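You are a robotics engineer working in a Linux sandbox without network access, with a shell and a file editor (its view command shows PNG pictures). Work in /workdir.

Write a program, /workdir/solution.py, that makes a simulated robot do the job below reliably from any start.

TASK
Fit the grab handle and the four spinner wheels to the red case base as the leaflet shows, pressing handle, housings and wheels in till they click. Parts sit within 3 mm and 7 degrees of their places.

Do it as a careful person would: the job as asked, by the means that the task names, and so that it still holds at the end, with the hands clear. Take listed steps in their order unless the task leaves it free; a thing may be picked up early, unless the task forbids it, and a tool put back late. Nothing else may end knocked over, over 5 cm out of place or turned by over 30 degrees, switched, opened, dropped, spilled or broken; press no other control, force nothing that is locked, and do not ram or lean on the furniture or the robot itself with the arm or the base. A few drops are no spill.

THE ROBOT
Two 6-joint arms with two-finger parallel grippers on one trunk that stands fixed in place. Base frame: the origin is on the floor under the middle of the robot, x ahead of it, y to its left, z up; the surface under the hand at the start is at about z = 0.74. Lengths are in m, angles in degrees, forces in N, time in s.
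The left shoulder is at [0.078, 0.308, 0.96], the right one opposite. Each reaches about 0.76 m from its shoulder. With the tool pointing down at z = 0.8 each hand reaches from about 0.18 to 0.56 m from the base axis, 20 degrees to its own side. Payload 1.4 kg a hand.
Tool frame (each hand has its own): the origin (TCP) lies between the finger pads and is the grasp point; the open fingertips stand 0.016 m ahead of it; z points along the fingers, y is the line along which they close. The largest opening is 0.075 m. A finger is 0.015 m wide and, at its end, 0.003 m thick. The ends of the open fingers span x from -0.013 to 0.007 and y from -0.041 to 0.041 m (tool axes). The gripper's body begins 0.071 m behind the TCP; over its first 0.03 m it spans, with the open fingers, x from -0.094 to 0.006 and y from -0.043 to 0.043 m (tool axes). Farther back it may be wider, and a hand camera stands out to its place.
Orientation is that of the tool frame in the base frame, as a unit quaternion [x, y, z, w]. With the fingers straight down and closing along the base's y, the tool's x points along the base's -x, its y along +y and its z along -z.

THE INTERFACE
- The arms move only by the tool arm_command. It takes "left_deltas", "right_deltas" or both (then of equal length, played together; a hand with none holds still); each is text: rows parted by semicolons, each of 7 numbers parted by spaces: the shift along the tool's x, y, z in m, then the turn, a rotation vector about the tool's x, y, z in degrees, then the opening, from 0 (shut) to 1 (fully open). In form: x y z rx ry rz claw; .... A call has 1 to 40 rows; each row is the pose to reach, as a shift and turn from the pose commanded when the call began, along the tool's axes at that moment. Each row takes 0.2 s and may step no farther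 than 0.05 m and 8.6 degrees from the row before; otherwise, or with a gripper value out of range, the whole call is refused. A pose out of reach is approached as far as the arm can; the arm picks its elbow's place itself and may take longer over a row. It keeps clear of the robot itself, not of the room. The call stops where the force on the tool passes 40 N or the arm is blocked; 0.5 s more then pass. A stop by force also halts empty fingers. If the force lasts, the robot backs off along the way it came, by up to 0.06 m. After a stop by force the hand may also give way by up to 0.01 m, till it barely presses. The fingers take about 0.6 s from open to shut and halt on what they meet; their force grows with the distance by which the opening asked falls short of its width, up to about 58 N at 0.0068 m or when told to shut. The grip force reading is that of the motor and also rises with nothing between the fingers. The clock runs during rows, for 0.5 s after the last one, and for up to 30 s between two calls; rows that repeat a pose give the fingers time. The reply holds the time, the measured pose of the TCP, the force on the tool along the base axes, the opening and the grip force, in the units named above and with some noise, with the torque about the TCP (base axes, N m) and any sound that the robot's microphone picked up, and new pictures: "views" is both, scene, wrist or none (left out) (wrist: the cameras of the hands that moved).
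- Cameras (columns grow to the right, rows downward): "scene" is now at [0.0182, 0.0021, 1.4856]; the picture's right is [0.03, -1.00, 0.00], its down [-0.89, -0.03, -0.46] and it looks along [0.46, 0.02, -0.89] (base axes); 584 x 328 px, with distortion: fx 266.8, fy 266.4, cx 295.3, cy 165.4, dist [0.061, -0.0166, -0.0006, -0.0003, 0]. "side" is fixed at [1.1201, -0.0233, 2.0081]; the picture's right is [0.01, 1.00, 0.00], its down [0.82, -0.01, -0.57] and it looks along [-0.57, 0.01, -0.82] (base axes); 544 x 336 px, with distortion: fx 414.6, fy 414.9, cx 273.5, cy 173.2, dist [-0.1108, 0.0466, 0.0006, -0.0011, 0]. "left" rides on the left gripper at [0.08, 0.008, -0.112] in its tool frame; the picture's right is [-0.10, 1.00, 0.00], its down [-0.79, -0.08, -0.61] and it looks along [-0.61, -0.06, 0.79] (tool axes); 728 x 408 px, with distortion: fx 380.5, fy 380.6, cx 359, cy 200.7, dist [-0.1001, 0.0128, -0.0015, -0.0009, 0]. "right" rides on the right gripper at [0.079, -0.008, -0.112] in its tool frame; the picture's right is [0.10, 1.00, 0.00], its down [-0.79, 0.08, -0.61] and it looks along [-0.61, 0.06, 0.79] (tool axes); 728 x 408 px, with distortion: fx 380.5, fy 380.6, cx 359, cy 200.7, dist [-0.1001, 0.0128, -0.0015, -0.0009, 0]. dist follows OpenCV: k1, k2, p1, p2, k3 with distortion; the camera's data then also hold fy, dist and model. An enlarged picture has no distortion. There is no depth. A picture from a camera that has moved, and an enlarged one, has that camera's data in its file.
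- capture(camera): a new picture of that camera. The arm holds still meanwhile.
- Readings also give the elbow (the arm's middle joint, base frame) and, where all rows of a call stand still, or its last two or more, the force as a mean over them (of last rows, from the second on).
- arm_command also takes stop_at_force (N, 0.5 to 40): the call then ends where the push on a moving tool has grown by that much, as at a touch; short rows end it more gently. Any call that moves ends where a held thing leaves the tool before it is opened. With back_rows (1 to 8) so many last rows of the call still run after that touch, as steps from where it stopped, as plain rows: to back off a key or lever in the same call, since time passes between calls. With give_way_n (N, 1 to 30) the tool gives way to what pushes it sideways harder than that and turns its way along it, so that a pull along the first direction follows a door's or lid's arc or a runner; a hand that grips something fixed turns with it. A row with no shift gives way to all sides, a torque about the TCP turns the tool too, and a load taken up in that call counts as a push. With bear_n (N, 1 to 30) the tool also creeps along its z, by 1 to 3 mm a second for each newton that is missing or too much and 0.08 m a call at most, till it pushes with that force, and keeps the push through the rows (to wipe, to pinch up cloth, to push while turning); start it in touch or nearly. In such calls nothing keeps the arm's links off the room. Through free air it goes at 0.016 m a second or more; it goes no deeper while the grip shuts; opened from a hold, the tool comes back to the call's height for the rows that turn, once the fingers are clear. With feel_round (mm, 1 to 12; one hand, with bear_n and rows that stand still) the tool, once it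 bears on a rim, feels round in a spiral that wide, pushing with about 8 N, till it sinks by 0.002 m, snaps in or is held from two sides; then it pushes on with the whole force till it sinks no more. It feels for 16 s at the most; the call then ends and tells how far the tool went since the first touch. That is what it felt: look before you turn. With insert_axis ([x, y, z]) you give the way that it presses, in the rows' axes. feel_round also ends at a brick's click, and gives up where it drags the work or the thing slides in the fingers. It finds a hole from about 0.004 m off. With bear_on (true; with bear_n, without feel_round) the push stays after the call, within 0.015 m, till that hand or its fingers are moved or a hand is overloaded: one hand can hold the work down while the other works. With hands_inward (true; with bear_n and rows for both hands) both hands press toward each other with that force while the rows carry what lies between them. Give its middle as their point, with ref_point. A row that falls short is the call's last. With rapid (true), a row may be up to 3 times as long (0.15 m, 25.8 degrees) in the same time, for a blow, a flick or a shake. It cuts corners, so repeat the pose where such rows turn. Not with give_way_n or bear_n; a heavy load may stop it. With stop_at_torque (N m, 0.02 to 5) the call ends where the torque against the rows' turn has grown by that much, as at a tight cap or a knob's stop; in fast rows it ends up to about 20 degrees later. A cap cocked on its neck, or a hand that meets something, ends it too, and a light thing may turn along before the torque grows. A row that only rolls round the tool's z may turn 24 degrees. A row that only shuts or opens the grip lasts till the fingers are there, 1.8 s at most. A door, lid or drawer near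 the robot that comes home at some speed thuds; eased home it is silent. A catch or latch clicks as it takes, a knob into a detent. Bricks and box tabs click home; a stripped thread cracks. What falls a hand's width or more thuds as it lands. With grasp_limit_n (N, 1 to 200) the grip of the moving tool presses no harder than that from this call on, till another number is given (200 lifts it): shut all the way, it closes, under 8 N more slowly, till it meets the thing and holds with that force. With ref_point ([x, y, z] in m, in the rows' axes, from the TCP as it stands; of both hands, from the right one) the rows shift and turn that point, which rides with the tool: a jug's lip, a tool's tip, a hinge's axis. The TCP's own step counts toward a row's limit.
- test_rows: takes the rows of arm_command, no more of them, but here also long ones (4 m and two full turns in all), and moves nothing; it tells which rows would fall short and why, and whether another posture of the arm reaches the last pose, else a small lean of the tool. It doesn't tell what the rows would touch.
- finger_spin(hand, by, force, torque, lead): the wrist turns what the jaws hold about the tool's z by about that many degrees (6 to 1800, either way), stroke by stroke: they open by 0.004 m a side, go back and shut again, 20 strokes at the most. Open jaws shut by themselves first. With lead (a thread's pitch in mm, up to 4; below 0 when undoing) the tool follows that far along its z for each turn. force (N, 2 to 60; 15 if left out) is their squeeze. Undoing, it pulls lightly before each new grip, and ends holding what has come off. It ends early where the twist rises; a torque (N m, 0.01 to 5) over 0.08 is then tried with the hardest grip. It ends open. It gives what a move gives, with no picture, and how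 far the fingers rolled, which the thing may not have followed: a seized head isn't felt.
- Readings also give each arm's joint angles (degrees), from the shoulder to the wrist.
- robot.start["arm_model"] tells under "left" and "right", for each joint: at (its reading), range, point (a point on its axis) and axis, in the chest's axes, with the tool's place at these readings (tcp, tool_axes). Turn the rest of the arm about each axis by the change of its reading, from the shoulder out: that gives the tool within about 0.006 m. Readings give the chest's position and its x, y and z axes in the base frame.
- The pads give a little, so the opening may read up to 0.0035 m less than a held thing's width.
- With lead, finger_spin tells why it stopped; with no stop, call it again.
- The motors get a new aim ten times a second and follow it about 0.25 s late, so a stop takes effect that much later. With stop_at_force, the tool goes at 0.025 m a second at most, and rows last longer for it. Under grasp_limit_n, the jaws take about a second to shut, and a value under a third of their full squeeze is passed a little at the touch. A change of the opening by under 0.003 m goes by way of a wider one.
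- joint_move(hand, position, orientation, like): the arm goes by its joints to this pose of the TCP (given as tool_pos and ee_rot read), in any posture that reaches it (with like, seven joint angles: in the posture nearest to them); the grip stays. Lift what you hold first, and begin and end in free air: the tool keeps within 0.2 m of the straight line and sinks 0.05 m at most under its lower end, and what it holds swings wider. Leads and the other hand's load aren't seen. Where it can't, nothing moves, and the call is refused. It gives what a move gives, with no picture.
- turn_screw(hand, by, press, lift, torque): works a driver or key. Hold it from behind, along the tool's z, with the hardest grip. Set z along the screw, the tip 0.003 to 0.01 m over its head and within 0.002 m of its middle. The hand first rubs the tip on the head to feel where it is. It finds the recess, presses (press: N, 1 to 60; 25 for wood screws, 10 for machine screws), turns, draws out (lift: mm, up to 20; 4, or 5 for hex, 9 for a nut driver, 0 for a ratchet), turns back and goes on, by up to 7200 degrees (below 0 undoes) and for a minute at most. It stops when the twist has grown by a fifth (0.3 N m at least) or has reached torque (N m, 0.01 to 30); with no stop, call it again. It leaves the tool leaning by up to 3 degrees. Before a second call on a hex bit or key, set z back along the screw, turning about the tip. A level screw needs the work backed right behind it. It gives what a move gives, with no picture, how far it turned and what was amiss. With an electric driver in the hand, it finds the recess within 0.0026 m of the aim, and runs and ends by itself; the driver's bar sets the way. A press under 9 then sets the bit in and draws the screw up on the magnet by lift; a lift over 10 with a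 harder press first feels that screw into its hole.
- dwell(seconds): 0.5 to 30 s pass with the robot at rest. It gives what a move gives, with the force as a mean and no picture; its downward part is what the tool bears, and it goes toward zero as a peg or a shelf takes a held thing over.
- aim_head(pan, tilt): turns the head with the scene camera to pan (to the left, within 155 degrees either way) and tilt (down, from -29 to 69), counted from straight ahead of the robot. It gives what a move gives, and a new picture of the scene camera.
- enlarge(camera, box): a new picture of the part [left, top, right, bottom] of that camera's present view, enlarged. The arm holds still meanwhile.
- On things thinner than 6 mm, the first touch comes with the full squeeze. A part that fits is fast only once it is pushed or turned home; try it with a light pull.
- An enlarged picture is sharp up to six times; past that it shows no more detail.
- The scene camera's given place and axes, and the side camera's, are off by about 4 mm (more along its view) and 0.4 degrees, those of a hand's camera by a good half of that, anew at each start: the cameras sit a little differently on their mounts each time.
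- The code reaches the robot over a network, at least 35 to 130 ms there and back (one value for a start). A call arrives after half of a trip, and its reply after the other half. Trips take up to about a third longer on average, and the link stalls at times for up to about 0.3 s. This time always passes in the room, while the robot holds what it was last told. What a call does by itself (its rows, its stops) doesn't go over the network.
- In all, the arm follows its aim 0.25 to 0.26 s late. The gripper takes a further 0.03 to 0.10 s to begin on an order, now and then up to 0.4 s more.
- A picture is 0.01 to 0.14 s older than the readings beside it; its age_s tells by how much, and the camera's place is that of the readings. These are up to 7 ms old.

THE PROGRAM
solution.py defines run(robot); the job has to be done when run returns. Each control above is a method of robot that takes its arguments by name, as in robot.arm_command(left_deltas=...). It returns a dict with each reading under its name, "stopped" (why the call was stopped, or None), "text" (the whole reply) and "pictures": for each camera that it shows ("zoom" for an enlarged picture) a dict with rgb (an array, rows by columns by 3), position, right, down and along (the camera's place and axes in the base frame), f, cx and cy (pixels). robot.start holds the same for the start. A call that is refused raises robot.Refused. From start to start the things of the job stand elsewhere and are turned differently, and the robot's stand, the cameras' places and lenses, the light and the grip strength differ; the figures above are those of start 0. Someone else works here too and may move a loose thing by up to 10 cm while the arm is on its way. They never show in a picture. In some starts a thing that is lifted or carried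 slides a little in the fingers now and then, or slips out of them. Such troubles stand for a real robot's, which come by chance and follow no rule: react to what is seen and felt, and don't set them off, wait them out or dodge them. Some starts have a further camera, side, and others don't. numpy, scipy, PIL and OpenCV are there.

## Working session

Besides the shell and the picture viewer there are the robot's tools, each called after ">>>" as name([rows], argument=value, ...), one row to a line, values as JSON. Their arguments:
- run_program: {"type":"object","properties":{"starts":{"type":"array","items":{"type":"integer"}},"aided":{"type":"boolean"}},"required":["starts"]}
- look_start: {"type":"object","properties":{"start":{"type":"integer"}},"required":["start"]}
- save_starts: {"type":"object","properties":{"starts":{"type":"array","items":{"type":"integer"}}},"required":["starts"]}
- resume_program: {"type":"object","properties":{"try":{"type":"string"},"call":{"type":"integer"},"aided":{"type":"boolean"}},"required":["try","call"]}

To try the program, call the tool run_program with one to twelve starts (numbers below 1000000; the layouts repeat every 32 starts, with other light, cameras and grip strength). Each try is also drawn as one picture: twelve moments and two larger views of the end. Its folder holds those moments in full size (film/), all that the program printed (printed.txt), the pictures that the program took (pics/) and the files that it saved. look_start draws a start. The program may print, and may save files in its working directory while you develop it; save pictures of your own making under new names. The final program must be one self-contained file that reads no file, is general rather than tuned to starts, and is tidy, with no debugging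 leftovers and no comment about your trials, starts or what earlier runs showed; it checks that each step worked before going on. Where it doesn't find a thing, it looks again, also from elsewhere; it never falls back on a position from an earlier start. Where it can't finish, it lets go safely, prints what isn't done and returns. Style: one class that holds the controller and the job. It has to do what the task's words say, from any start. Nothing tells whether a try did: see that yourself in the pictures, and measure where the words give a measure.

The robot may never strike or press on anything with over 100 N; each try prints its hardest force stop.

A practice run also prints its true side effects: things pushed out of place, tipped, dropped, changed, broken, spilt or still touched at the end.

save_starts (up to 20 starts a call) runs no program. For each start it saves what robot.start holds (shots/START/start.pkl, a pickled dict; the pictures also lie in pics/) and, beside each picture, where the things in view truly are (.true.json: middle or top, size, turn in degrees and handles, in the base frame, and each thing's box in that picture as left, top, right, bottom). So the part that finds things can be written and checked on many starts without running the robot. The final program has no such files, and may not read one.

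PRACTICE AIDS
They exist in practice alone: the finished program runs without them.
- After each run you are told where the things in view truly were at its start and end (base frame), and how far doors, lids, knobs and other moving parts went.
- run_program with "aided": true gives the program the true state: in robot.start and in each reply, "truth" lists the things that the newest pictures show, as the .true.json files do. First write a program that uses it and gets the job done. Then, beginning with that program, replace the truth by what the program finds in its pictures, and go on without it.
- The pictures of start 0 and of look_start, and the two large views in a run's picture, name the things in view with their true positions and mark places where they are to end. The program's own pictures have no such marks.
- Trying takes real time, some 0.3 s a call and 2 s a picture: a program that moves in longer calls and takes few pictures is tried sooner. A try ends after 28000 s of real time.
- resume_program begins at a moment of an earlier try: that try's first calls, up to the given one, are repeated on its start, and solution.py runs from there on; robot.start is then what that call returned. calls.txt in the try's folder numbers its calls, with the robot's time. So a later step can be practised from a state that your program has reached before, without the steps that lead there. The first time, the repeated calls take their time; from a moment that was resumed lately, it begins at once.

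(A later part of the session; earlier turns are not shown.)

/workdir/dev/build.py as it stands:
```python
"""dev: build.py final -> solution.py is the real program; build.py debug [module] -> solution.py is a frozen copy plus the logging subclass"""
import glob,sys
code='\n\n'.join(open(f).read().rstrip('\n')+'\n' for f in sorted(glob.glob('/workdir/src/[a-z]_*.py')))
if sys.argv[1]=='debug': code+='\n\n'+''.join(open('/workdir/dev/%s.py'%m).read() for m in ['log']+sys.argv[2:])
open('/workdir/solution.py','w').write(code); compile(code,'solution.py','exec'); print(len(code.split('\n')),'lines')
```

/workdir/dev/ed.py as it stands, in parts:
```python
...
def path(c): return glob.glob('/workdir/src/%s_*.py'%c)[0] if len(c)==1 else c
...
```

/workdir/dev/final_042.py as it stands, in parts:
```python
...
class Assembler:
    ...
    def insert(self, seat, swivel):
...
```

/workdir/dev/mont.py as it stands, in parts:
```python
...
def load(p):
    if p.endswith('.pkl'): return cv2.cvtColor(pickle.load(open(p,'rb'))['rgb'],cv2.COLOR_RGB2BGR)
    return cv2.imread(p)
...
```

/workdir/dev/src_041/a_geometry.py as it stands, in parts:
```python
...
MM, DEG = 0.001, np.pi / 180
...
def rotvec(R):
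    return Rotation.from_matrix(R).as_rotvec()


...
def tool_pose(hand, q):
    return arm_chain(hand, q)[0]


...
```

View /workdir/runs/043_start116/film.png

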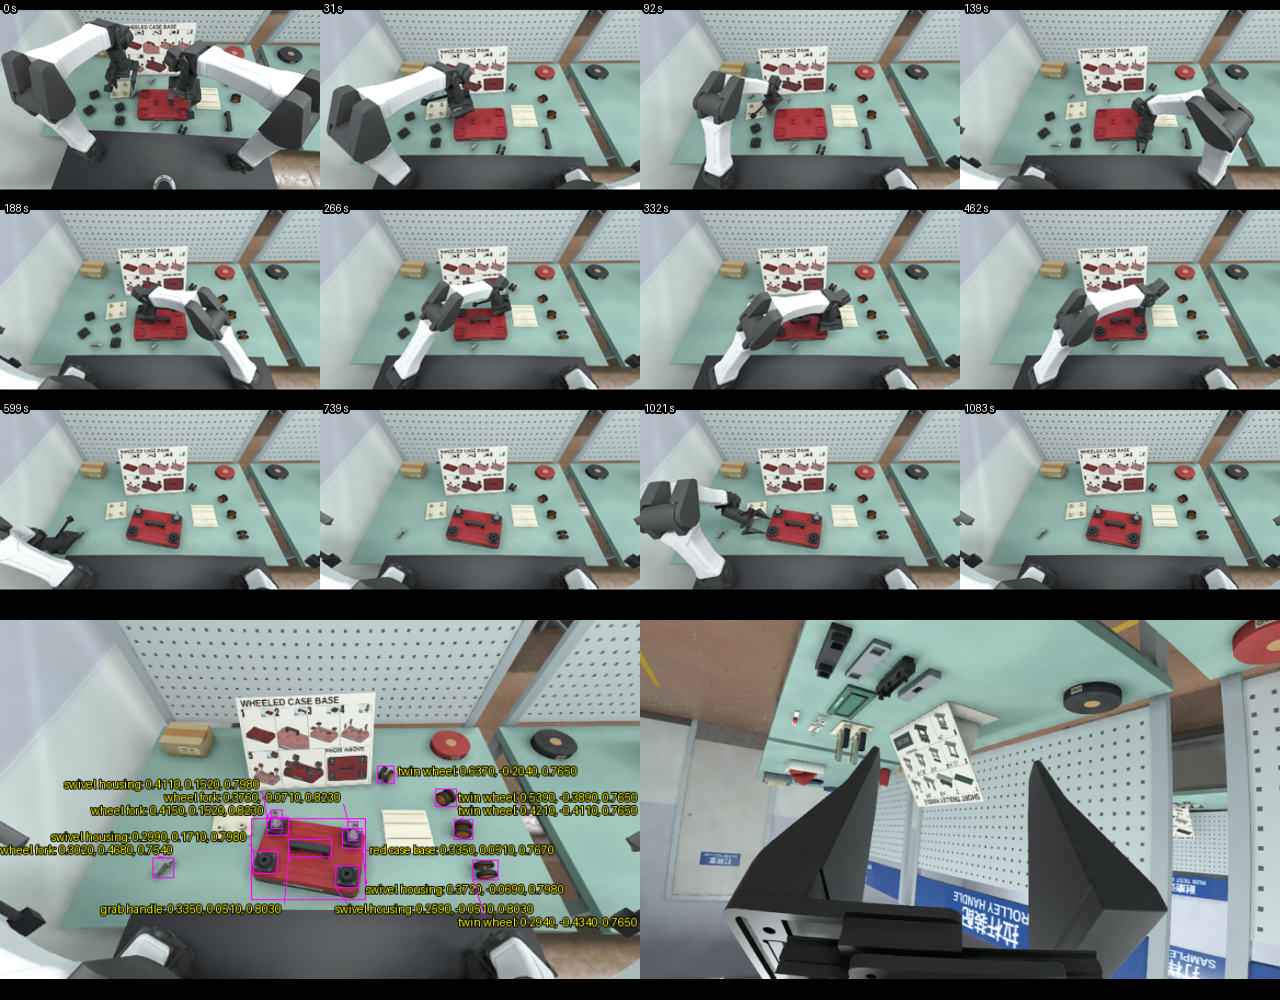

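```bash
cd /workdir; ls runs/043_start116/pics | wc -l; ls runs/043_start116/pics | tr '\n' ' ' | cut -c1-1500; echo; sed -n 1,5p runs/043_start116/calls.txt; cat dev/resume.sh; cat dev/resume.py; cat dev/log.py
```

```text
610
000_left.json 000_left.png 000_right.json 000_right.png 000_scene.json 000_scene.png 000_side.json 000_side.png 006_scene.json 006_scene.png 007_zoom.json 007_zoom.png 008_zoom.json 008_zoom.png 009_zoom.json 009_zoom.png 010_zoom.json 010_zoom.png 011_zoom.json 011_zoom.png 012_zoom.json 012_zoom.png 015_zoom.json 015_zoom.png 017_zoom.json 017_zoom.png 020_zoom.json 020_zoom.png 026_zoom.json 026_zoom.png 028_zoom.json 028_zoom.png 031_zoom.json 031_zoom.png 035_zoom.json 035_zoom.png 036_zoom.json 036_zoom.png 037_zoom.json 037_zoom.png 038_zoom.json 038_zoom.png 039_zoom.json 039_zoom.png 040_zoom.json 040_zoom.png 043_zoom.json 043_zoom.png 045_zoom.json 045_zoom.png 051_zoom.json 051_zoom.png 054_zoom.json 054_zoom.png 063_zoom.json 063_zoom.png 064_zoom.json 064_zoom.png 065_zoom.json 065_zoom.png 066_zoom.json 066_zoom.png 067_zoom.json 067_zoom.png 068_zoom.json 068_zoom.png 071_zoom.json 071_zoom.png 073_zoom.json 073_zoom.png 079_zoom.json 079_zoom.png 081_zoom.json 081_zoom.png 090_zoom.json 090_zoom.png 091_zoom.json 091_zoom.png 092_zoom.json 092_zoom.png 093_zoom.json 093_zoom.png 094_zoom.json 094_zoom.png 095_zoom.json 095_zoom.png 098_zoom.json 098_zoom.png 100_zoom.json 100_zoom.png 105_zoom.json 105_zoom.png 108_zoom.json 108_zoom.png 110_zoom.json 110_zoom.png 115_zoom.json 115_zoom.png 118_zoom.json 118_zoom.png 127_zoom.json 127_zoom.png 132_zoom.json 132_zoom.png 133_zoom.json 133_zoom.png 134_zoom.json 134_zoom.png 135_zoom.json 135_zoom.png 136_zoom.

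1 0.8 s joint_move
2 1.6 s joint_move
3 4.5 s arm_command
4 8.1 s arm_command
5 9.2 s aim_head
#!/bin/sh
# resume.sh run_start call [moves] : solution.py goes on from that dumped survey
cat > /workdir/dev/resume.py <<X
import gzip
class Resumed(Logged):
    def prepare(s): pass
def run(robot):
    global MOST_MOVES
    MOST_MOVES=${3:-69}+1
    s=Resumed(robot); d=pickle.load(gzip.open('/workdir/runs/$1/state%04d.pk'%$2)); KN={k.name:k for k in PARTS+STANDS+[BASE,LEAFLET]}
    room=s.room; vars(s).update(d); un=lambda i: Record(**{**i,'kind':KN[i['kind']]})
    s.things=[un(i) for i in d['things']]; s.room=Record(**{**vars(room),**d['room'],'clutter':np.float32(d['room']['clutter'])/100})
    if d['held']: s.held=Record(**{**d['held'],'item':un(d['held']['item'])})
    s.map_room(); s.run()
X
python3 /workdir/dev/build.py debug resume
import gzip
class Resumed(Logged):
    def prepare(s): pass
def run(robot):
    global MOST_MOVES
    MOST_MOVES=1+1
    s=Resumed(robot); d=pickle.load(gzip.open('/workdir/runs/036_start25/state%04d.pk'%49)); KN={k.name:k for k in PARTS+STANDS+[BASE,LEAFLET]}
    room=s.room; vars(s).update(d); un=lambda i: Record(**{**i,'kind':KN[i['kind']]})
    s.things=[un(i) for i in d['things']]; s.room=Record(**{**vars(room),**d['room'],'clutter':np.float32(d['room']['clutter'])/100})
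    if d['held']: s.held=Record(**{**d['held'],'item':un(d['held']['item'])})
    s.map_room(); s.run()
import time, pickle, traceback
np.set_printoptions(precision=1, suppress=True, linewidth=200)
K6=np.r_[[1000]*3,[57.3]*3]
LOG=open('log.txt','a',buffering=1)
def say(*a): print(*a,file=LOG)
FITS=[]; TRACE=open('trace.txt','a',buffering=1)
_fit=fit_shape
def fit_shape(view,shape,guess,cover,screens=(),passes=3):
    f=_fit(view,shape,guess,cover,screens,passes); f.count=len(edge_samples(view,shape,f.pose,screens).edge) if passes>3 else 0
    if passes>3: view.__dict__.setdefault('fits',[]).append((shape,f,screens)); FITS.append((f,guess))
    return f
def overlay(view,items):
    im=(255*(cv2.cvtColor(view.rgb,cv2.COLOR_RGB2BGR)/255.)**.7).astype(np.uint8)
    for k,(shape,T,sc) in enumerate(items):
        s=edge_samples(view,shape,T,sc,spacing=4.0,most=3000)
        if len(s.edge):
            p=np.rint(edge_lines(view,shape,T,s)[0]).astype(int); im[p[:,1],p[:,0]]=[(0,255,255),(255,255,0),(255,0,255)][k%3]
    return im
def short(T): return '(%.3f %.3f %.3f)'%tuple(T[:3,3])
def tilt_of(T): return np.arccos(np.clip(-T[2,2],-1,1))/DEG
class Logged(Assembler):
    n=0; view=None; calls=0; t0=time.time()
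    def call(s,control,**k):
        s.calls+=1; r=super().call(control,**k)
        if r.get('heard'): say('   HEARD',r['heard'],'call',s.calls)
        if r.get('stopped'): say('   STOPPED',r['stopped'],'call',s.calls)
        for l in r['text'].split('\n'):
            if not l.startswith(('left_','right_','chest','clock','head pan','heard','stopped')) and 'allow a turn' not in l and 'stops so far' not in l and control=='arm_command': say('   TEXT call',s.calls,l[:200])
        return r
    def flush(s):
        v=s.view; s.view=None
        if v is not None:
            cv2.imwrite('w%03d.jpg'%v.n,overlay(v,[(a,f.pose,c) for a,f,c in getattr(v,'fits',[])]),[1,85])
    def wrist_view(s,h):
        s.flush(); v=super().wrist_view(h); s.n+=1; v.n=s.n; v.call=s.calls; s.view=v
        say(' look w%03d call %d'%(s.n,s.calls),h,np.rint(s.joints(h)/DEG).astype(int)); return v
    def report(s,tag):
        say('   %s'%tag,' | '.join('%.2f n%d %s'%(f.support,f.count,twist_to(g,f.pose)*K6) for f,g in FITS)); FITS.clear()
    def see_base(s,v,*a):
        t0=inv(s.base())@s.tool(v.hand); r=super().see_base(v,*a); n=len(FITS); say('   base %.2f n%d %stool corr'%(FITS[-1][0].support,FITS[-1][0].count,'try%d '%n*(n>1)),twist_to(t0,inv(s.base())@s.tool(v.hand))*K6); FITS.clear(); return r
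    def see_fingers(s,v): r=super().see_fingers(v); s.report('fingers'); return r
    def see_held(s,v):
        try: return super().see_held(v)
        finally: s.report('held')
    def see_part(s,*a): r=super().see_part(*a); s.report('part'); return r
    def trim(s,h,T,p,slack,tries=4):
        c=s.calls; e=super().trim(h,T,p,slack,tries); now=s.tool(h)
        say('   trim %.1f in %d'%(e,s.calls-c),*([np.r_[apply(now,p)-apply(T,p),rotvec(now[:3,:3]@T[:3,:3].T)]*K6,'lag',(s.aim[h]-s.joints(h))/DEG,s.reading[h+'_contact_force']] if e>3 else [])); return e
    def follow(s,h,goals):
        super().follow(h,goals); print(s.calls,h[0],*np.round(np.r_[goals[-1],s.aim[h],s.joints(h),s.links(h)]/DEG,2),file=TRACE)
    def press(s,h,p,F): say('   press',F); return super().press(h,p,F)
    def off_seat(s,seat): o=super().off_seat(seat); say('   off',o*K6); return o
    def set_opening(s,h,o,**k): super().set_opening(h,o,**k); say('   opening %.1f -> %.1f call %d'%(o*1e3,s.reading[h+'_width']*1e3,s.calls),s.reading[h+'_grasp_force'])
    def survey(s):
        s.flush(); t=time.process_time(); v=super().survey(); s.n+=1
        say('SURVEY s%03d call %d clock %.0f real %.0f cpu %.0f (+%.1f)'%(s.n,s.calls,s.reading['clock'],time.time()-s.t0,time.process_time(),time.process_time()-t),'missing',[k.name for k in PARTS+STANDS+[LEAFLET] for _ in range(s.missing(k))],
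            ' '.join('%s%.2f'%(i.kind.name.split()[-1][:2],i.quality) for i in s.things if i.seat is None))
        cv2.imwrite('s%03d.jpg'%s.n,overlay(v,[(i.kind.shape,inv(v.pose)@s.place(i),()) for i in s.things]),[1,85])
        s.dump(); return v
    def dump(s):
        d=dict(vars(s)); [d.pop(k,0) for k in ('robot','view','reading','troubles')]
        pack=lambda i: {**vars(i),'kind':i.kind.name}
        d['things']=[pack(i) for i in s.things]; d['room']={**vars(s.room),'field':None,'clutter':np.uint8(s.room.clutter*100+.5)}
        d['held']=s.held and {**vars(s.held),'item':pack(s.held.item)}; d.pop('truth',0); d['maps']={}
        import gzip; pickle.dump(d,gzip.open('state%04d.pk'%s.calls,'wb',1))
    def plan(s,kind):
        t=time.process_time(); p=super().plan(kind)
        return s.tell(p,t,'PLAN')
    def plan_rescue(s): t=time.process_time(); return s.tell(super().plan_rescue(),t,'PLAN RESCUE')
    def tell(s,p,t,tag):
        if p and p.action==s.push: say(tag,'skew 77 %s %s %s up 0 risk %.1f tilt %.0f'%(p.item.kind.name,p.hand,short(p.item.pose),p.risk,tilt_of(p.stance)),'shift',p.shift*1e3)
        elif p: kind=p.item.kind; say(tag,'skew %s'%(('%.0f,%.0f,%.0f'%tuple(p.skew/DEG) if p.skew[:2].any() else '%.0f'%(p.skew[2]/DEG)) if p.action==s.carry else 99),'%s %s %s up %.0f risk %.1f tilt %.0f cpu %.1f'%(kind.name,p.hand,short(s.place(p.item)),np.arccos(np.clip(s.place(p.item)[2,2],-1,1))/DEG,p.risk,tilt_of(s.place(p.item)@p.grip),time.process_time()-t))
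        return p
    def choose_grip(s,plan,T):
        g,w,o=super().choose_grip(plan,T); say('   grip w%.1f open %.1f tilt %.0f'%(w*1e3,o*1e3,tilt_of(T@g)),g[:3,3]*1e3); return g,w,o
    def choose_station(s,st):
        c=super().choose_station(st)
        if c: say('STATION',short(c[0].pose),'table' if c[0].seat is None else 'seat','final' if c[0].final else 'relay','onward %.1f tilt %.0f call %d'%(c[0].onward,tilt_of(c[0].pose@c[1]@inv(s.held.grip)),s.calls))
        return c
    def settle(s,seat,sw): item=s.held.item; super().settle(seat,sw); say('CHECKED',item.kind.name,'done' if s.fitted(item) else 'not done','swivel %.1f'%(s.swivel_of(item)/DEG),s.clicks)
    def audit(s,v):
        b=[(id(i),i.kind.name) for i in s.seated()]; sw=s.swivels.copy(); super().audit(v); a=[(id(i),i.kind.name) for i in s.seated()]
        if a!=b or (sw!=s.swivels).any(): say('AUDIT lost',[x[1] for x in b if x not in a],'gained',[x[1] for x in a if x not in b],(s.swivels-sw)/DEG)
    def search_in(s,v,p,k): r=super().search_in(v,p,k); say('   ANEW',k.name,[(short(i.pose),round(i.quality,2)) for i in s.things if i.kind is k and i.seat is None]); return r
    def face_label(s): say('LABEL %.2f'%s.label,'yaw %.0f'%(np.arctan2(s.base()[1,0],s.base()[0,0])/DEG)); super().face_label()
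    def recover(s):
        tb=traceback.format_exc().strip(); say('SETBACK call',s.calls,tb.split('\n')[-1],'' if 'RuntimeError' in tb else '\n'+tb); s.flush(); super().recover()
    def finish(s): super().finish(); s.flush(); say('END clock %.0f real %.0f cpu %.0f'%(s.reading['clock'],time.time()-s.t0,time.process_time()))
def run(robot): Logged(robot).run()
```

```bash
cd /workdir/runs/043_start116; python3 - <<'E'
import json,glob,re
calls={int(l.split()[0]):l.split()[1:] for l in open('calls.txt')}
out=[]
for f in sorted(glob.glob('pics/*_zoom.json')):
    n=int(f[5:8]); d=json.load(open(f))
    if 195<n<480:
        p=d['position']
        out.append('%d@%s%s'%(n,calls[n][0],'H' if p[2]>1.4 else '(%.2f,%.2f,%.2f)'%tuple(p)))
print(' '.join(out))
E
cat ../../dev/mont.py
```

```text
201@300.6(0.42,0.05,0.90) 205@304.3H 206@305.2H 207@307.0H 208@307.1H 209@313.0H 210@314.0H 212@314.9(0.25,0.51,0.95) 214@315.0(0.25,0.51,0.90) 219@319.7(0.25,0.51,0.92) 222@322.9(0.30,0.21,0.97) 224@325.8(0.30,0.21,0.94) 226@326.8(0.30,0.21,0.93) 233@336.2(0.30,0.21,0.97) 238@339.6H 239@339.7H 240@341.0H 241@341.8H 242@342.5H 243@342.6H 245@344.4(0.30,0.41,0.92) 247@345.2(0.31,0.41,0.87) 252@350.6(0.31,0.42,0.90) 255@353.4(0.31,0.01,0.95) 257@361.6(0.31,0.02,0.92) 262@361.9(0.31,0.01,0.90) 266@374.5(0.31,0.01,0.90) 270@377.8(0.31,0.01,0.90) 274@382.0(0.31,0.01,0.90) 283@393.0(0.31,0.02,0.94) 286@396.8H 287@396.9H 288@403.1H 289@405.5H 290@406.3H 291@406.3H 294@406.5(0.47,0.47,0.86) 296@406.7(0.47,0.48,0.82) 303@420.4(0.47,0.47,0.85) 305@421.4(0.43,0.14,1.04) 307@424.4(0.43,0.15,1.01) 309@425.9(0.43,0.15,0.99) 313@430.0(0.43,0.15,0.97) 317@433.8(0.42,0.14,1.02) 321@439.8H 322@439.8H 323@439.9H 324@440.0H 325@440.0H 326@440.1H 328@448.5(0.33,0.06,0.99) 331@451.6(0.34,0.07,0.95) 336@462.3(0.34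,0.07,0.97) 338@463.6(0.31,0.14,0.98) 340@464.9(0.31,0.14,0.96) 342@466.1(0.31,0.14,0.94) 345@470.0(0.31,0.14,0.92) 349@474.1(0.30,0.14,0.97) 353@484.4H 354@484.5H 355@484.6H 356@484.6H 357@484.7H 358@484.8H 360@506.6(0.23,0.35,0.97) 362@508.4(0.23,0.36,0.92) 367@514.1(0.23,0.35,0.95) 370@520.6(0.29,-0.09,0.92) 372@521.9(0.29,-0.09,0.89) 374@524.1(0.29,-0.09,0.88) 380@531.5(0.29,-0.09,0.86) 384@531.8(0.27,-0.09,0.90) 387@540.6H 388@540.7H 389@542.4H 390@543.1H 391@545.0H 392@546.3H 395@553.9(0.43,0.18,0.89) 397@555.2(0.44,0.18,0.86) 403@559.5(0.44,0.17,0.88) 405@562.4(0.24,0.21,0.87) 413@576.1H 414@576.2H 415@576.2H 416@576.3H 417@576.4H 418@576.4H 421@594.7(0.23,0.31,0.97) 423@595.9(0.24,0.31,0.92) 429@607.0(0.24,0.30,0.95) 432@607.9(0.24,0.03,0.92) 434@608.1(0.24,0.03,0.89) 438@616.5(0.24,0.03,0.88) 444@622.1(0.24,0.02,0.86) 450@628.8H 451@629.7H 452@631.5H 453@632.3H 454@633.3H 455@635.0H 456@635.8(0.26,0.38,1.00) 459@643.8(0.31,0.45,0.93) 468@651.3H 469@651.4H 470@652.9H 471@654.8H 472@654.8H 473@655.8H 476@658.8(0.32,0.24,0.99) 478@660.9(0.32,0.25,0.94)
import sys,pickle,cv2,numpy as np
def load(p):
    if p.endswith('.pkl'): return cv2.cvtColor(pickle.load(open(p,'rb'))['rgb'],cv2.COLOR_RGB2BGR)
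    return cv2.imread(p)
def mont(ims,cols=2,w=728,names=None,gamma=1.0):
    out=[]
    h=int(w*ims[0].shape[0]/ims[0].shape[1])
    for i,im in enumerate(ims):
        s=min(w/im.shape[1],h/im.shape[0]); im=cv2.resize(im,(int(im.shape[1]*s),int(im.shape[0]*s)),interpolation=cv2.INTER_AREA if s<1 else cv2.INTER_CUBIC)
        if gamma!=1: im=(255*(im/255.)**gamma).astype(np.uint8)
        c=np.zeros((h,w,3),np.uint8); c[:im.shape[0],:im.shape[1]]=im
        if names: cv2.putText(c,names[i],(4,14),0,0.5,(0,255,255),1)
        out.append(c)
    while len(out)%cols: out.append(out[0]*0)
    return np.vstack([np.hstack(out[i:i+cols]) for i in range(0,len(out),cols)])
if __name__=='__main__':
    o,cols,w,gm=sys.argv[1],int(sys.argv[2]),int(sys.argv[3]),float(sys.argv[4]); fs=sys.argv[5:]
    cv2.imwrite(o,mont([load(f) for f in fs],cols,w,[f.split('/')[-1] for f in fs],gm))
```

```bash
cd /workdir/runs/043_start116/pics; python3 ../../../dev/mont.py /tmp/m.png 3 500 0.7 255_zoom.png 257_zoom.png 262_zoom.png 266_zoom.png 270_zoom.png 274_zoom.png 283_zoom.png 241_zoom.png 289_zoom.png; sed -n 252,286p ../calls.txt | tr '\n' ';'
```

```text
252 350.6 s arm_command;253 351.6 s arm_command;254 353.3 s arm_command;255 353.4 s enlarge;256 360.8 s arm_command;257 361.6 s joint_move;258 361.6 s enlarge;259 361.7 s enlarge;260 361.8 s enlarge;261 361.8 s enlarge;262 361.9 s enlarge;263 362.0 s enlarge;264 372.9 s arm_command;265 373.0 s enlarge;266 374.5 s arm_command;267 374.6 s enlarge;268 376.2 s arm_command;269 377.0 s arm_command;270 377.8 s arm_command;271 379.6 s arm_command;272 380.9 s arm_command;273 381.9 s arm_command;274 382.0 s enlarge;275 387.1 s arm_command;276 387.2 s enlarge;277 388.6 s arm_command;278 388.7 s enlarge;279 389.9 s arm_command;280 390.0 s enlarge;281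 391.2 s arm_command;282 392.9 s arm_command;283 393.0 s enlarge;284 394.1 s arm_command;285 395.0 s arm_command;286 396.8 s arm_command;
```

View /tmp/m.png

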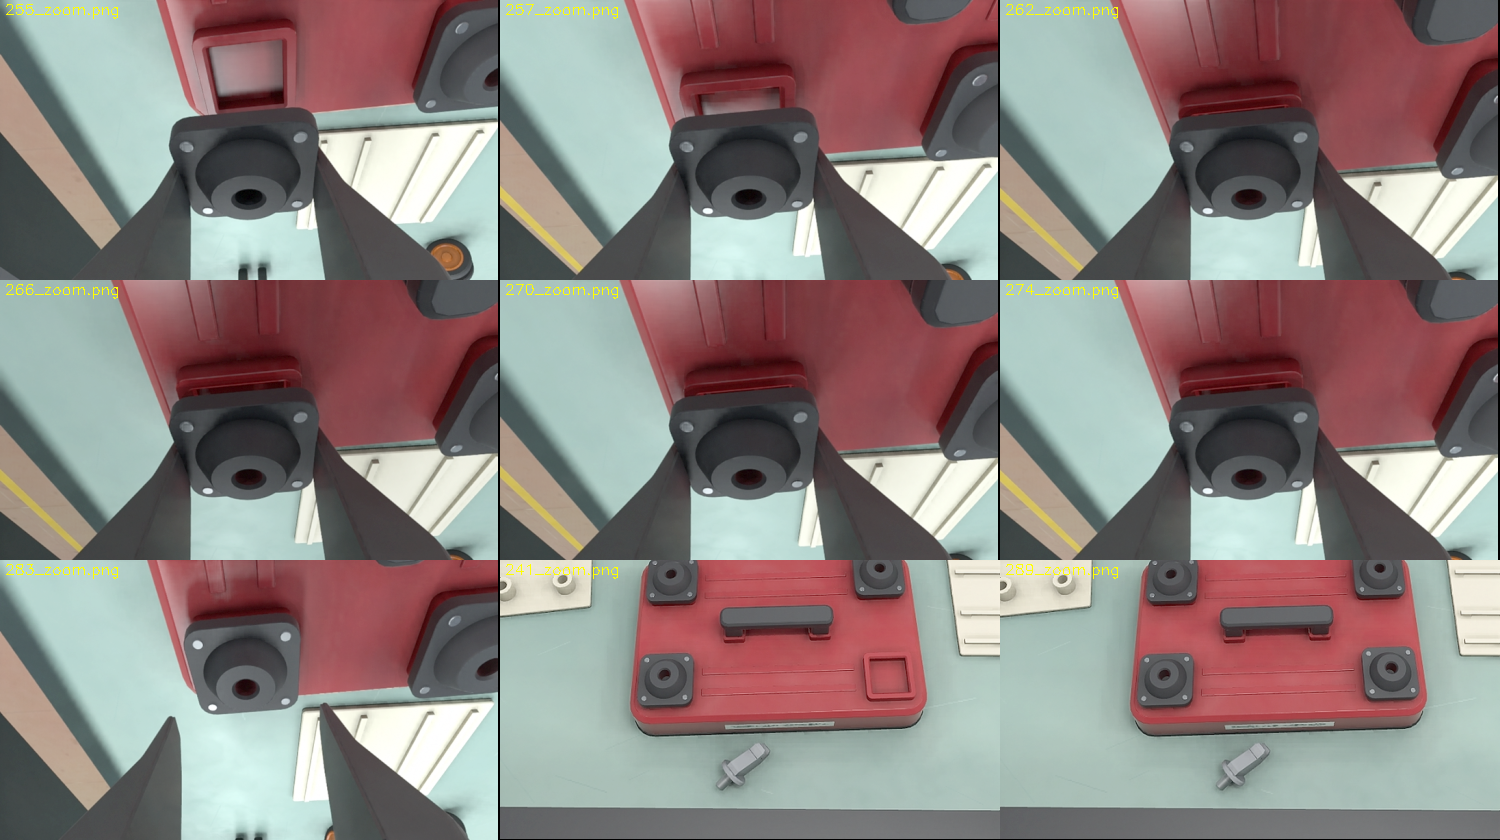

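```bash
cd /workdir/runs/043_start116/pics; python3 ../../../dev/mont.py /tmp/m.png 3 500 0.7 324_zoom.png 328_zoom.png 331_zoom.png 336_zoom.png 338_zoom.png 345_zoom.png 349_zoom.png 356_zoom.png 360_zoom.png 362_zoom.png 367_zoom.png 370_zoom.png 372_zoom.png 374_zoom.png 380_zoom.png 384_zoom.png 390_zoom.png 416_zoom.png
```

```text
(no output)
```

View /tmp/m.png

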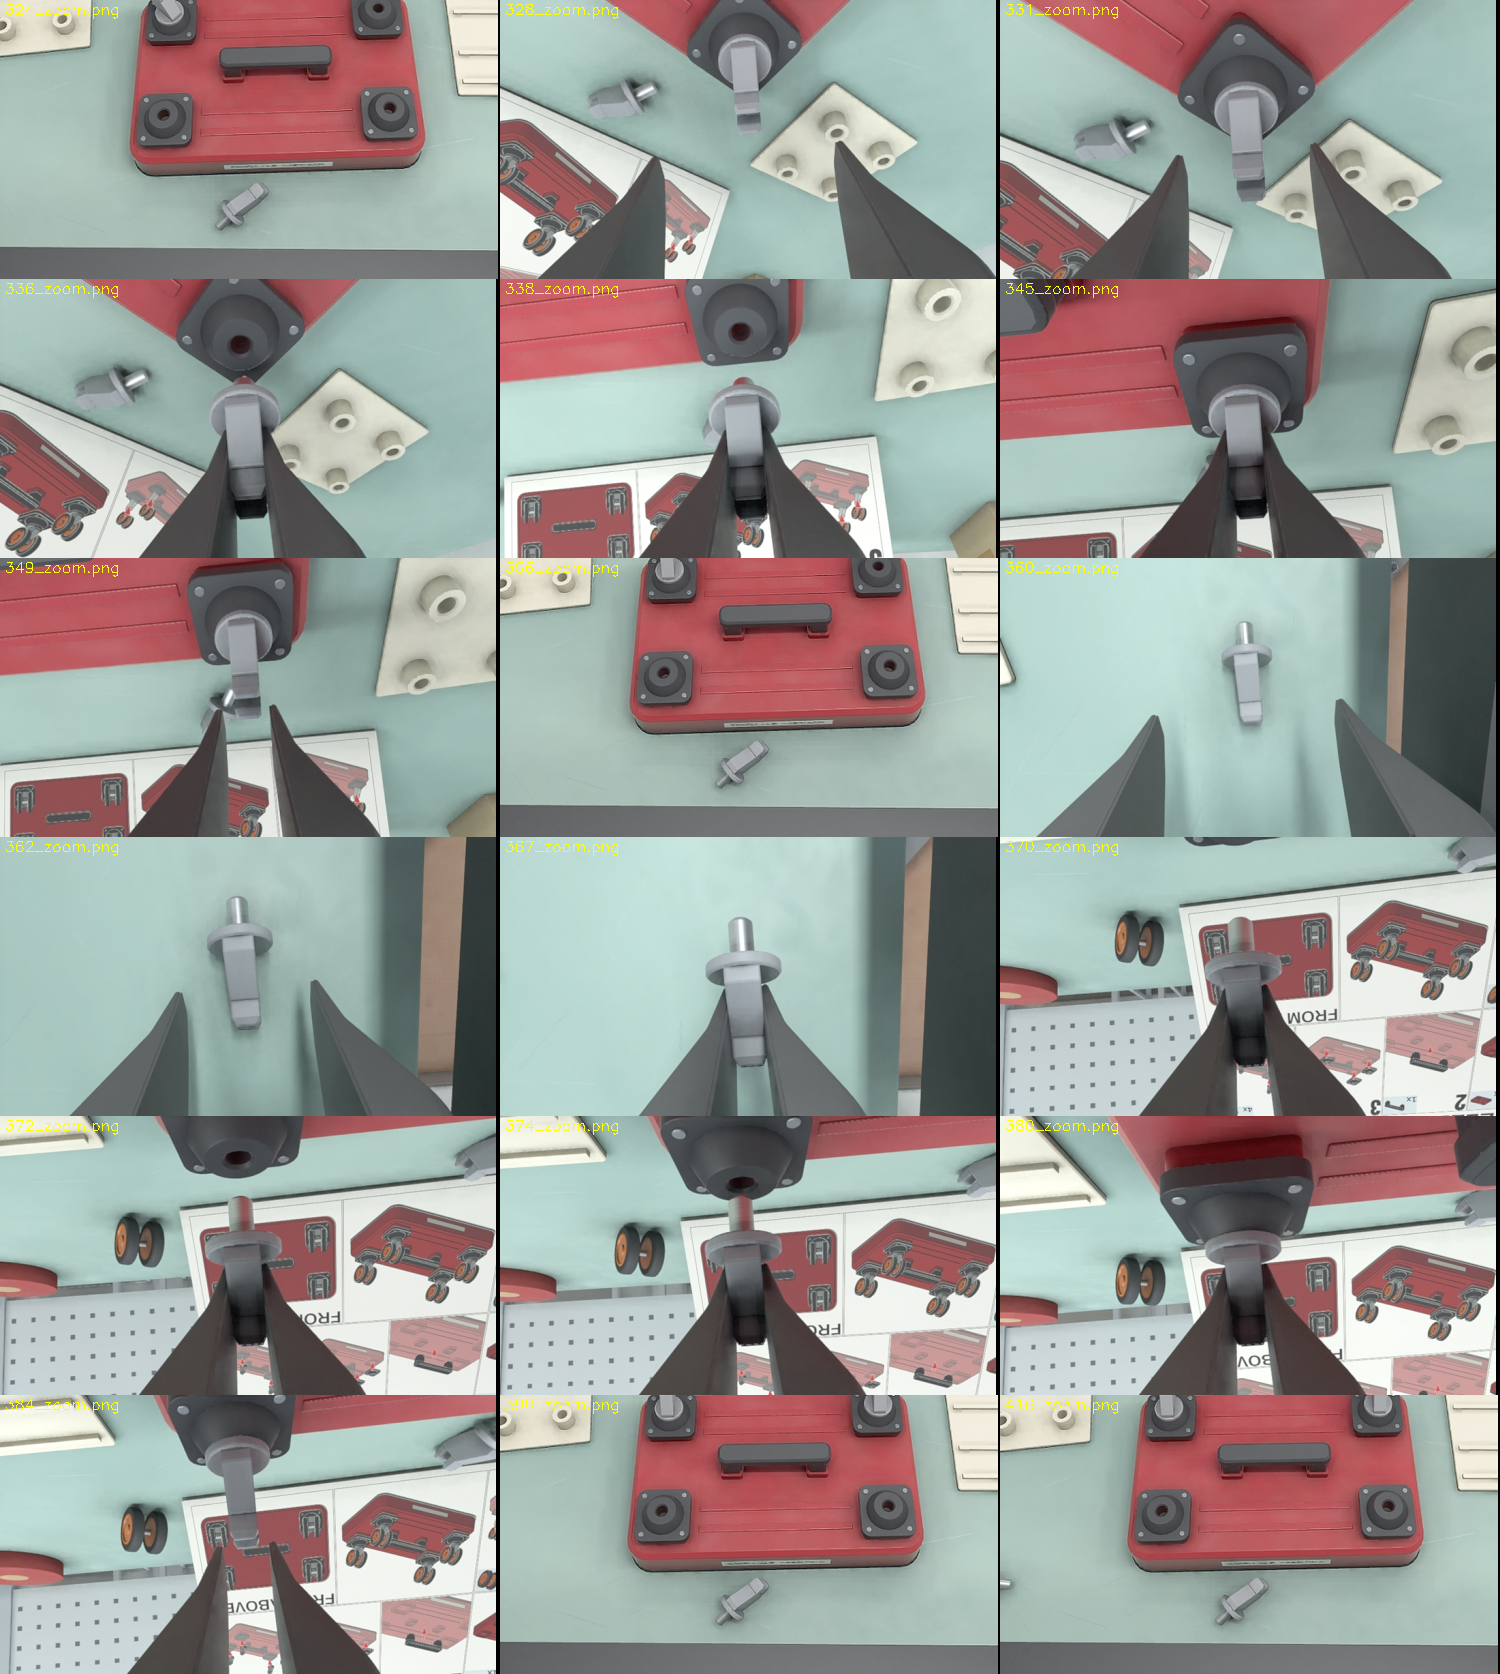

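```bash
cd /workdir/runs/043_start116/pics; python3 ../../../dev/mont.py /tmp/m.png 3 500 0.7 421_zoom.png 423_zoom.png 429_zoom.png 432_zoom.png 434_zoom.png 438_zoom.png 444_zoom.png 453_zoom.png 456_zoom.png 459_zoom.png 471_zoom.png 476_zoom.png; cat 438_zoom.json; ls | tail -260 | grep png | tr '\n' ' ' | sed 's/_zoom.png//g'
```

```text
{"position": [0.2407, 0.0256, 0.8789], "right": [0.8787, 0.4733, 0.0622], "down": [-0.008, -0.1157, 0.9932], "along": [0.4774, -0.8732, -0.0979], "f": 492.4, "cx": 361.3, "cy": 281.8, "age_s": 0.038}454 455 456 459 468 469 470 471 472 473 476 478 481 498 499 500 501 502 503 505 507 510 526 527 528 529 530 531 533 535 538 554 555 556 557 558 559 561 563 566 580 581 582 583 584 585 589 591 594 610 611 612 613 614 615 618 620 624 639 640 641 642 643 644 647 649 652 669 670 671 672 673 674 676 678 681 697 698 699 700 701 702 704 706 709 724 725 726 727 728 729 732 734 739 754 755 756 757 758 759 762 764 767 784 785 786 787 788 789 791 793 796 811 812 813 814 815 816 819 821 824 839 840 841 842 843 844 847 849 852 
```

View /tmp/m.png

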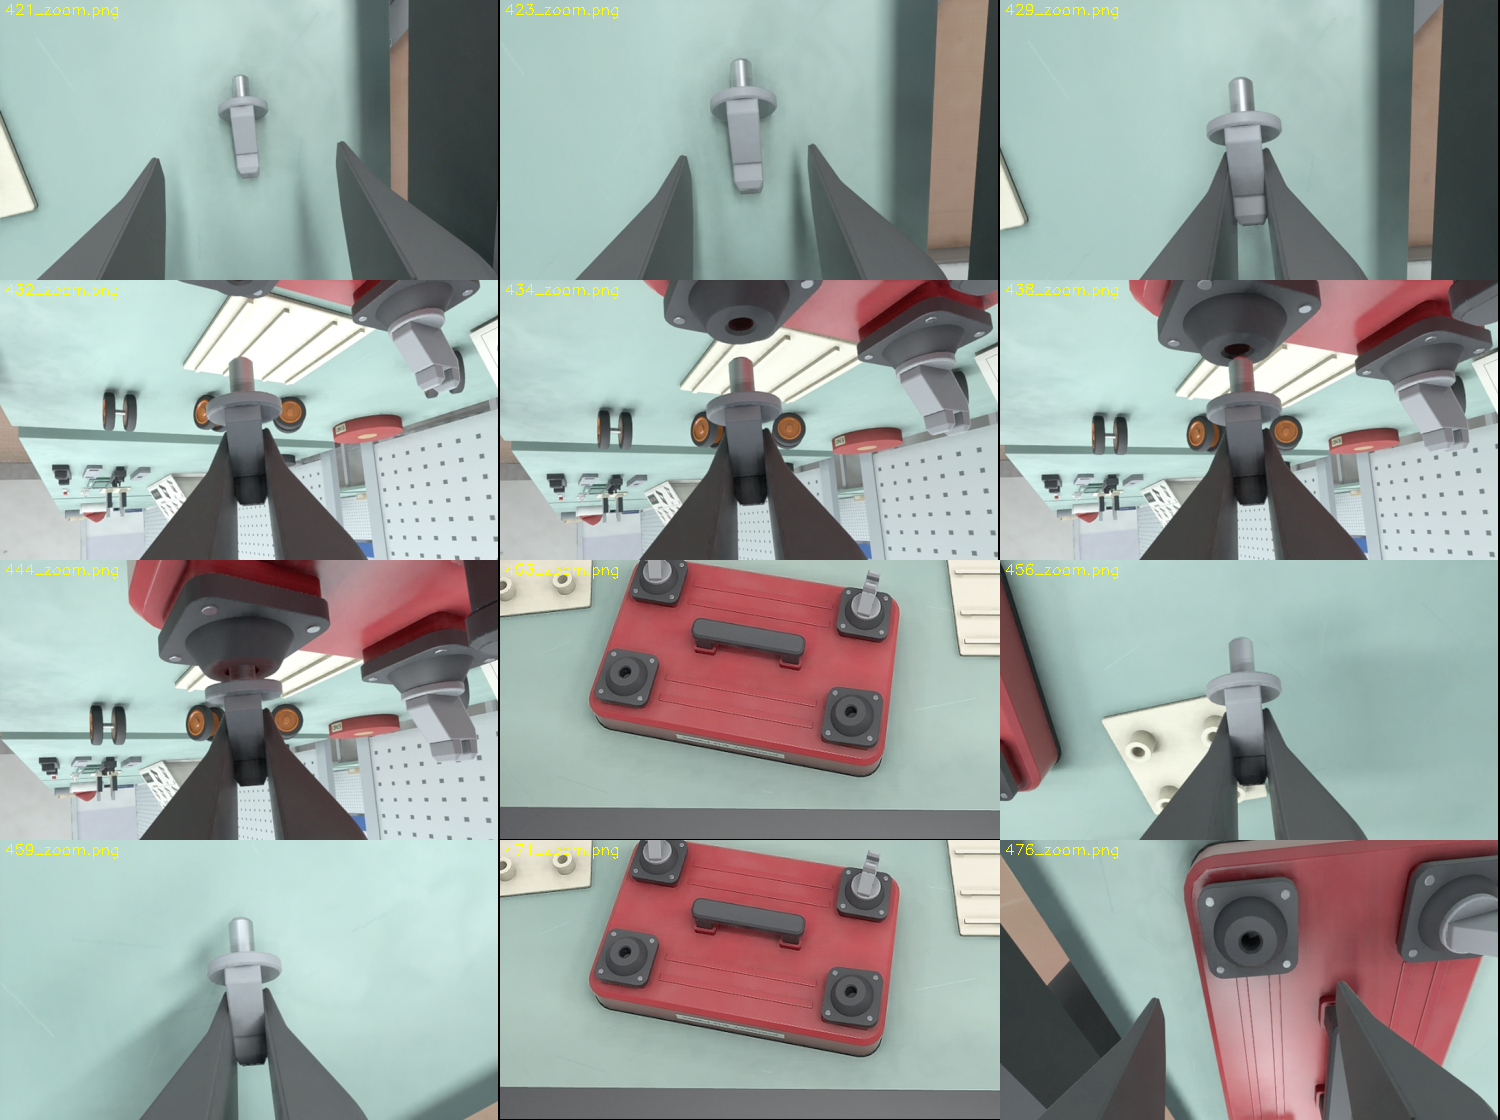

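```bash
cd /workdir/runs/043_start116; python3 - <<'E'
import glob
calls=[l.split() for l in open('calls.txt')]
en=[c for c in calls if c[3]=='enlarge']
pics=sorted(int(f[5:8]) for f in glob.glob('pics/*_zoom.png'))
print(len(en),len(pics))
m={int(c[0]):p for c,p in zip(en,pics)}
for c in calls[410:445]: print(*c, m.get(int(c[0]),''))
E
cd /workdir; cat dev/peek.py; cat dev/build.py; cat dev/ed.py
```

```text
300 300
411 570.4 s arm_command 
412 571.2 s joint_move 
413 576.1 s arm_command 
414 576.2 s enlarge 450
415 576.2 s enlarge 451
416 576.3 s enlarge 452
417 576.4 s enlarge 453
418 576.4 s enlarge 454
419 576.5 s enlarge 455
420 584.0 s enlarge 456
421 594.7 s arm_command 
422 595.9 s arm_command 
423 595.9 s enlarge 459
424 597.1 s arm_command 
425 598.7 s arm_command 
426 599.5 s arm_command 
427 600.5 s arm_command 
428 602.3 s arm_command 
429 607.0 s arm_command 
430 607.8 s joint_move 
431 607.9 s enlarge 468
432 607.9 s enlarge 469
433 608.0 s enlarge 470
434 608.1 s enlarge 471
435 608.1 s enlarge 472
436 608.2 s enlarge 473
437 615.4 s arm_command 
438 616.5 s arm_command 
439 616.6 s enlarge 476
440 619.0 s arm_command 
441 619.0 s enlarge 478
442 620.5 s arm_command 
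443 622.0 s arm_command 
444 622.1 s enlarge 481
445 623.1 s arm_command 
def _peek_withdraw(s,hand):
    s.wrist_view(hand); Assembler.withdraw(s,hand); s.wrist_view(hand); s.flush()
Logged.withdraw=_peek_withdraw
"""dev: build.py final -> solution.py is the real program; build.py debug [module] -> solution.py is a frozen copy plus the logging subclass"""
import glob,sys
code='\n\n'.join(open(f).read().rstrip('\n')+'\n' for f in sorted(glob.glob('/workdir/src/[a-z]_*.py')))
if sys.argv[1]=='debug': code+='\n\n'+''.join(open('/workdir/dev/%s.py'%m).read() for m in ['log']+sys.argv[2:])
open('/workdir/solution.py','w').write(code); compile(code,'solution.py','exec'); print(len(code.split('\n')),'lines')
"""dev: sub(letter, old, new) edits a source piece"""
import glob
def path(c): return glob.glob('/workdir/src/%s_*.py'%c)[0] if len(c)==1 else c
def sub(c,a,b,n=1):
    f=path(c); s=open(f).read(); assert a in s,(f,a); assert n==0 or s.count(a)==1,(f,a,s.count(a)); open(f,'w').write(s.replace(a,b))
def between(c,a,b,new):
    f=path(c); s=open(f).read(); i=s.index(a); j=s.index(b,i+1) if b else len(s); open(f,'w').write(s[:i]+new+s[j:])
```

```bash
cd /workdir/runs/043_start116; sed -n 392,413p calls.txt | tr '\n' ';'; cat > /workdir/solution.py <<'E'
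import cv2, numpy as np
def run(robot):
    r=robot.start
    print('\n'.join(l for l in r['text'].split('\n') if not l.startswith(('right_','chest'))))
    for cam,box in (('left',[100,0,620,292]),):
        p=robot.enlarge(camera=cam,box=box)['pictures']['zoom']; cv2.imwrite('peek_%s.png'%cam,cv2.cvtColor(np.asarray(p['rgb']),cv2.COLOR_RGB2BGR))
    p=robot.enlarge(camera='scene',box=[200,130,420,254])['pictures']['zoom']; cv2.imwrite('peek_scene.png',cv2.cvtColor(np.asarray(p['rgb']),cv2.COLOR_RGB2BGR))
E
```

```text
392 546.3 s arm_command;393 547.3 s arm_command;394 547.4 s enlarge;395 553.9 s arm_command;396 555.1 s arm_command;397 555.2 s enlarge;398 556.6 s arm_command;399 556.7 s enlarge;400 557.9 s arm_command;401 558.7 s arm_command;402 559.5 s arm_command;403 559.5 s enlarge;404 560.6 s arm_command;405 562.4 s arm_command;406 563.8 s arm_command;407 565.2 s arm_command;408 566.7 s arm_command;409 566.8 s enlarge;410 568.6 s arm_command;411 570.4 s arm_command;412 571.2 s joint_move;413 576.1 s arm_command;
```

>>> resume_program(try="043_start116", call=411)

```text
start 116: the program ran to its end; ended at 571 s after 2 calls; force stops 0; side effects: cb fork2 is still touched; picture: runs/044_start116/film.png
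truly, at the start (base frame, m): red case base middle [0.359, 0.021, 0.767], turned -88.0 degrees; wheel fork middle [0.427, 0.213, 0.754], turned -123.0 degrees; wheel fork middle [0.571, 0.357, 0.754], turned 44.0 degrees; wheel fork middle [0.531, 0.109, 0.754], turned -122.0 degrees; wheel fork middle [0.225, 0.056, 0.754], turned -140.0 degrees; swivel housing middle [0.41, 0.456, 0.754], turned 117.0 degrees; twin wheel middle [0.637, -0.204, 0.765], turned -129.0 degrees; swivel housing middle [0.247, 0.265, 0.754], turned -178.0 degrees; twin wheel middle [0.539, -0.389, 0.765], turned -60.0 degrees; swivel housing middle [0.331, 0.282, 0.754], turned -60.0 degrees; twin wheel middle [0.421, -0.411, 0.765], turned 162.0 degrees; swivel housing middle [0.303, 0.455, 0.754], turned 49.0 degrees; twin wheel middle [0.209, -0.089, 0.765], turned 67.0 degrees; grab handle middle [0.274, -0.343, 0.758], turned -3.0 degrees; fork stand middle [0.46, 0.306, 0.752], turned -83.0 degrees; wheel stand middle [0.425, -0.25, 0.745], turned -90.0 degrees
truly, at the end (base frame, m): red case base middle [0.349, 0.035, 0.772], turned -93.0 degrees; wheel fork middle [0.408, -0.08, 0.826], turned -93.0 degrees; wheel fork middle [0.419, 0.144, 0.824], turned -93.0 degrees; wheel fork middle [0.293, -0.081, 0.838], turned -148.0 degrees; wheel fork middle [0.225, 0.056, 0.754], turned -140.0 degrees; swivel housing middle [0.289, -0.074, 0.808], turned -3.0 degrees; twin wheel middle [0.637, -0.204, 0.765], turned -129.0 degrees; swivel housing middle [0.402, -0.08, 0.801], turned 177.0 degrees; twin wheel middle [0.539, -0.389, 0.765], turned -60.0 degrees; swivel housing middle [0.414, 0.144, 0.8], turned -93.0 degrees; twin wheel middle [0.421, -0.411, 0.765], turned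 162.0 degrees; swivel housing middle [0.3, 0.15, 0.807], turned -3.0 degrees; twin wheel middle [0.294, -0.434, 0.765], turned 0.0 degrees; grab handle middle [0.351, 0.035, 0.809], turned 87.0 degrees; wheel stand middle [0.425, -0.25, 0.745], turned -90.0 degrees; leaflet middle [0.689, 0.063, 0.873], turned -86.0 degrees
clock: 570.4
left_tool_pos: [0.2937, -0.0813, 0.8548]
left_ee_rot: [0.45, 0.819, -0.18, 0.307]
left_contact_force: [-1.4, -0.6, -7.8]
left_ft_torque: [-0.14, -0.05, 0.0]
left_width: 0.0122
left_grasp_force: 15.5
left_joint angles: [58.2, 20.6, 0.0, 117.9, -0.2, 89.3, 0.8]
left_elbow: [0.1188, 0.2044, 1.2065]
left joints allow a turn about the tool's z of: [120.0, -120.0]
head pan, tilt: [0.0, 56.1]
```

```bash
cd /workdir; cp dev/final_042.py solution.py; cat > /tmp/lifts.py <<'E'
import sys,glob,re; sys.path.insert(0,'/workdir')
import numpy as np
exec(open('/workdir/src/a_geometry.py').read())
res={25:[],40:[]}
for f in sorted(glob.glob('/workdir/runs/0[234]*/trace.txt')):
    last={}
    for l in open(f):
        t=l.split(); h='left' if t[1]=='l' else 'right'; v=np.radians(np.array(t[2:],float)).reshape(4,6)
        if h in last:
            A=tool_pose(h,last[h]); G=tool_pose(h,v[0]); E=tool_pose(h,v[3]); d=(G-A)[:3,3]*1e3
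            if norm(d[:2])<5 and norm(rotvec(G[:3,:3]@A[:3,:3].T))<1.5*DEG:
                for k in res:
                    if abs(d[2]-k)<5: res[k].append(((G-E)[2,3]*1e3,norm((G-E)[:2,3])*1e3,f.split('/')[3],t[0],round(A[2,3],3),round(np.arccos(-A[2,2])/DEG)))
        last[h]=v[3]
for k,r in res.items():
    s=np.array([x[0] for x in r]); print(k,len(r),np.percentile(s,[1,10,50,90,99,99.7]).round(1))
    for x in sorted(r,reverse=True)[:14]: print('  %.1f %.1f'%x[:2],*x[2:])
E
python3 /tmp/lifts.py
```

```text
25 2861 [-1.4 -0.2  1.8  5.9 11.3 13.7]
  22.5 4.0 032_start50 508 0.848 58
  22.5 4.5 036_start50 616 0.847 57
  16.2 6.2 039_start9 1040 0.771 51
  15.7 6.3 039_start7 65 0.782 46
  14.7 5.0 041_start13 604 0.764 42
  14.3 5.0 026_start17 539 0.766 46
  14.2 4.7 039_start9 895 0.784 44
  14.1 7.3 035_start60 42 0.768 28
  13.8 4.9 023_start7 707 0.789 49
  13.6 5.3 039_start7 910 0.771 50
  13.2 5.3 027_start53 504 0.768 49
  12.9 3.7 029_start36 69 0.793 45
  12.8 4.0 041_start4 65 0.773 46
  12.6 4.4 031_start41 530 0.778 51
40 116 [-1.4  0.6  2.6  9.6 17.5 31.1]
  38.0 0.7 026_start20 510 0.958 27
  17.9 8.4 031_start52 801 0.842 39
  15.0 1.9 036_start52 736 0.872 39
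  13.7 5.2 031_start52 379 0.868 12
  13.1 4.7 035_start63 301 0.863 65
  12.4 5.1 023_start6 814 0.853 49
  11.3 3.8 040_start27 42 0.76 14
  11.1 4.8 031_start41 531 0.79 50
  10.8 4.1 040_start17 40 0.775 30
  10.8 4.1 035_start31 339 0.864 64
  9.9 2.0 031_start50 493 0.865 58
  9.6 3.3 032_start50 658 0.779 52
  9.5 2.5 029_start36 70 0.805 44
  9.2 2.9 040_start0 287 0.77 29
```

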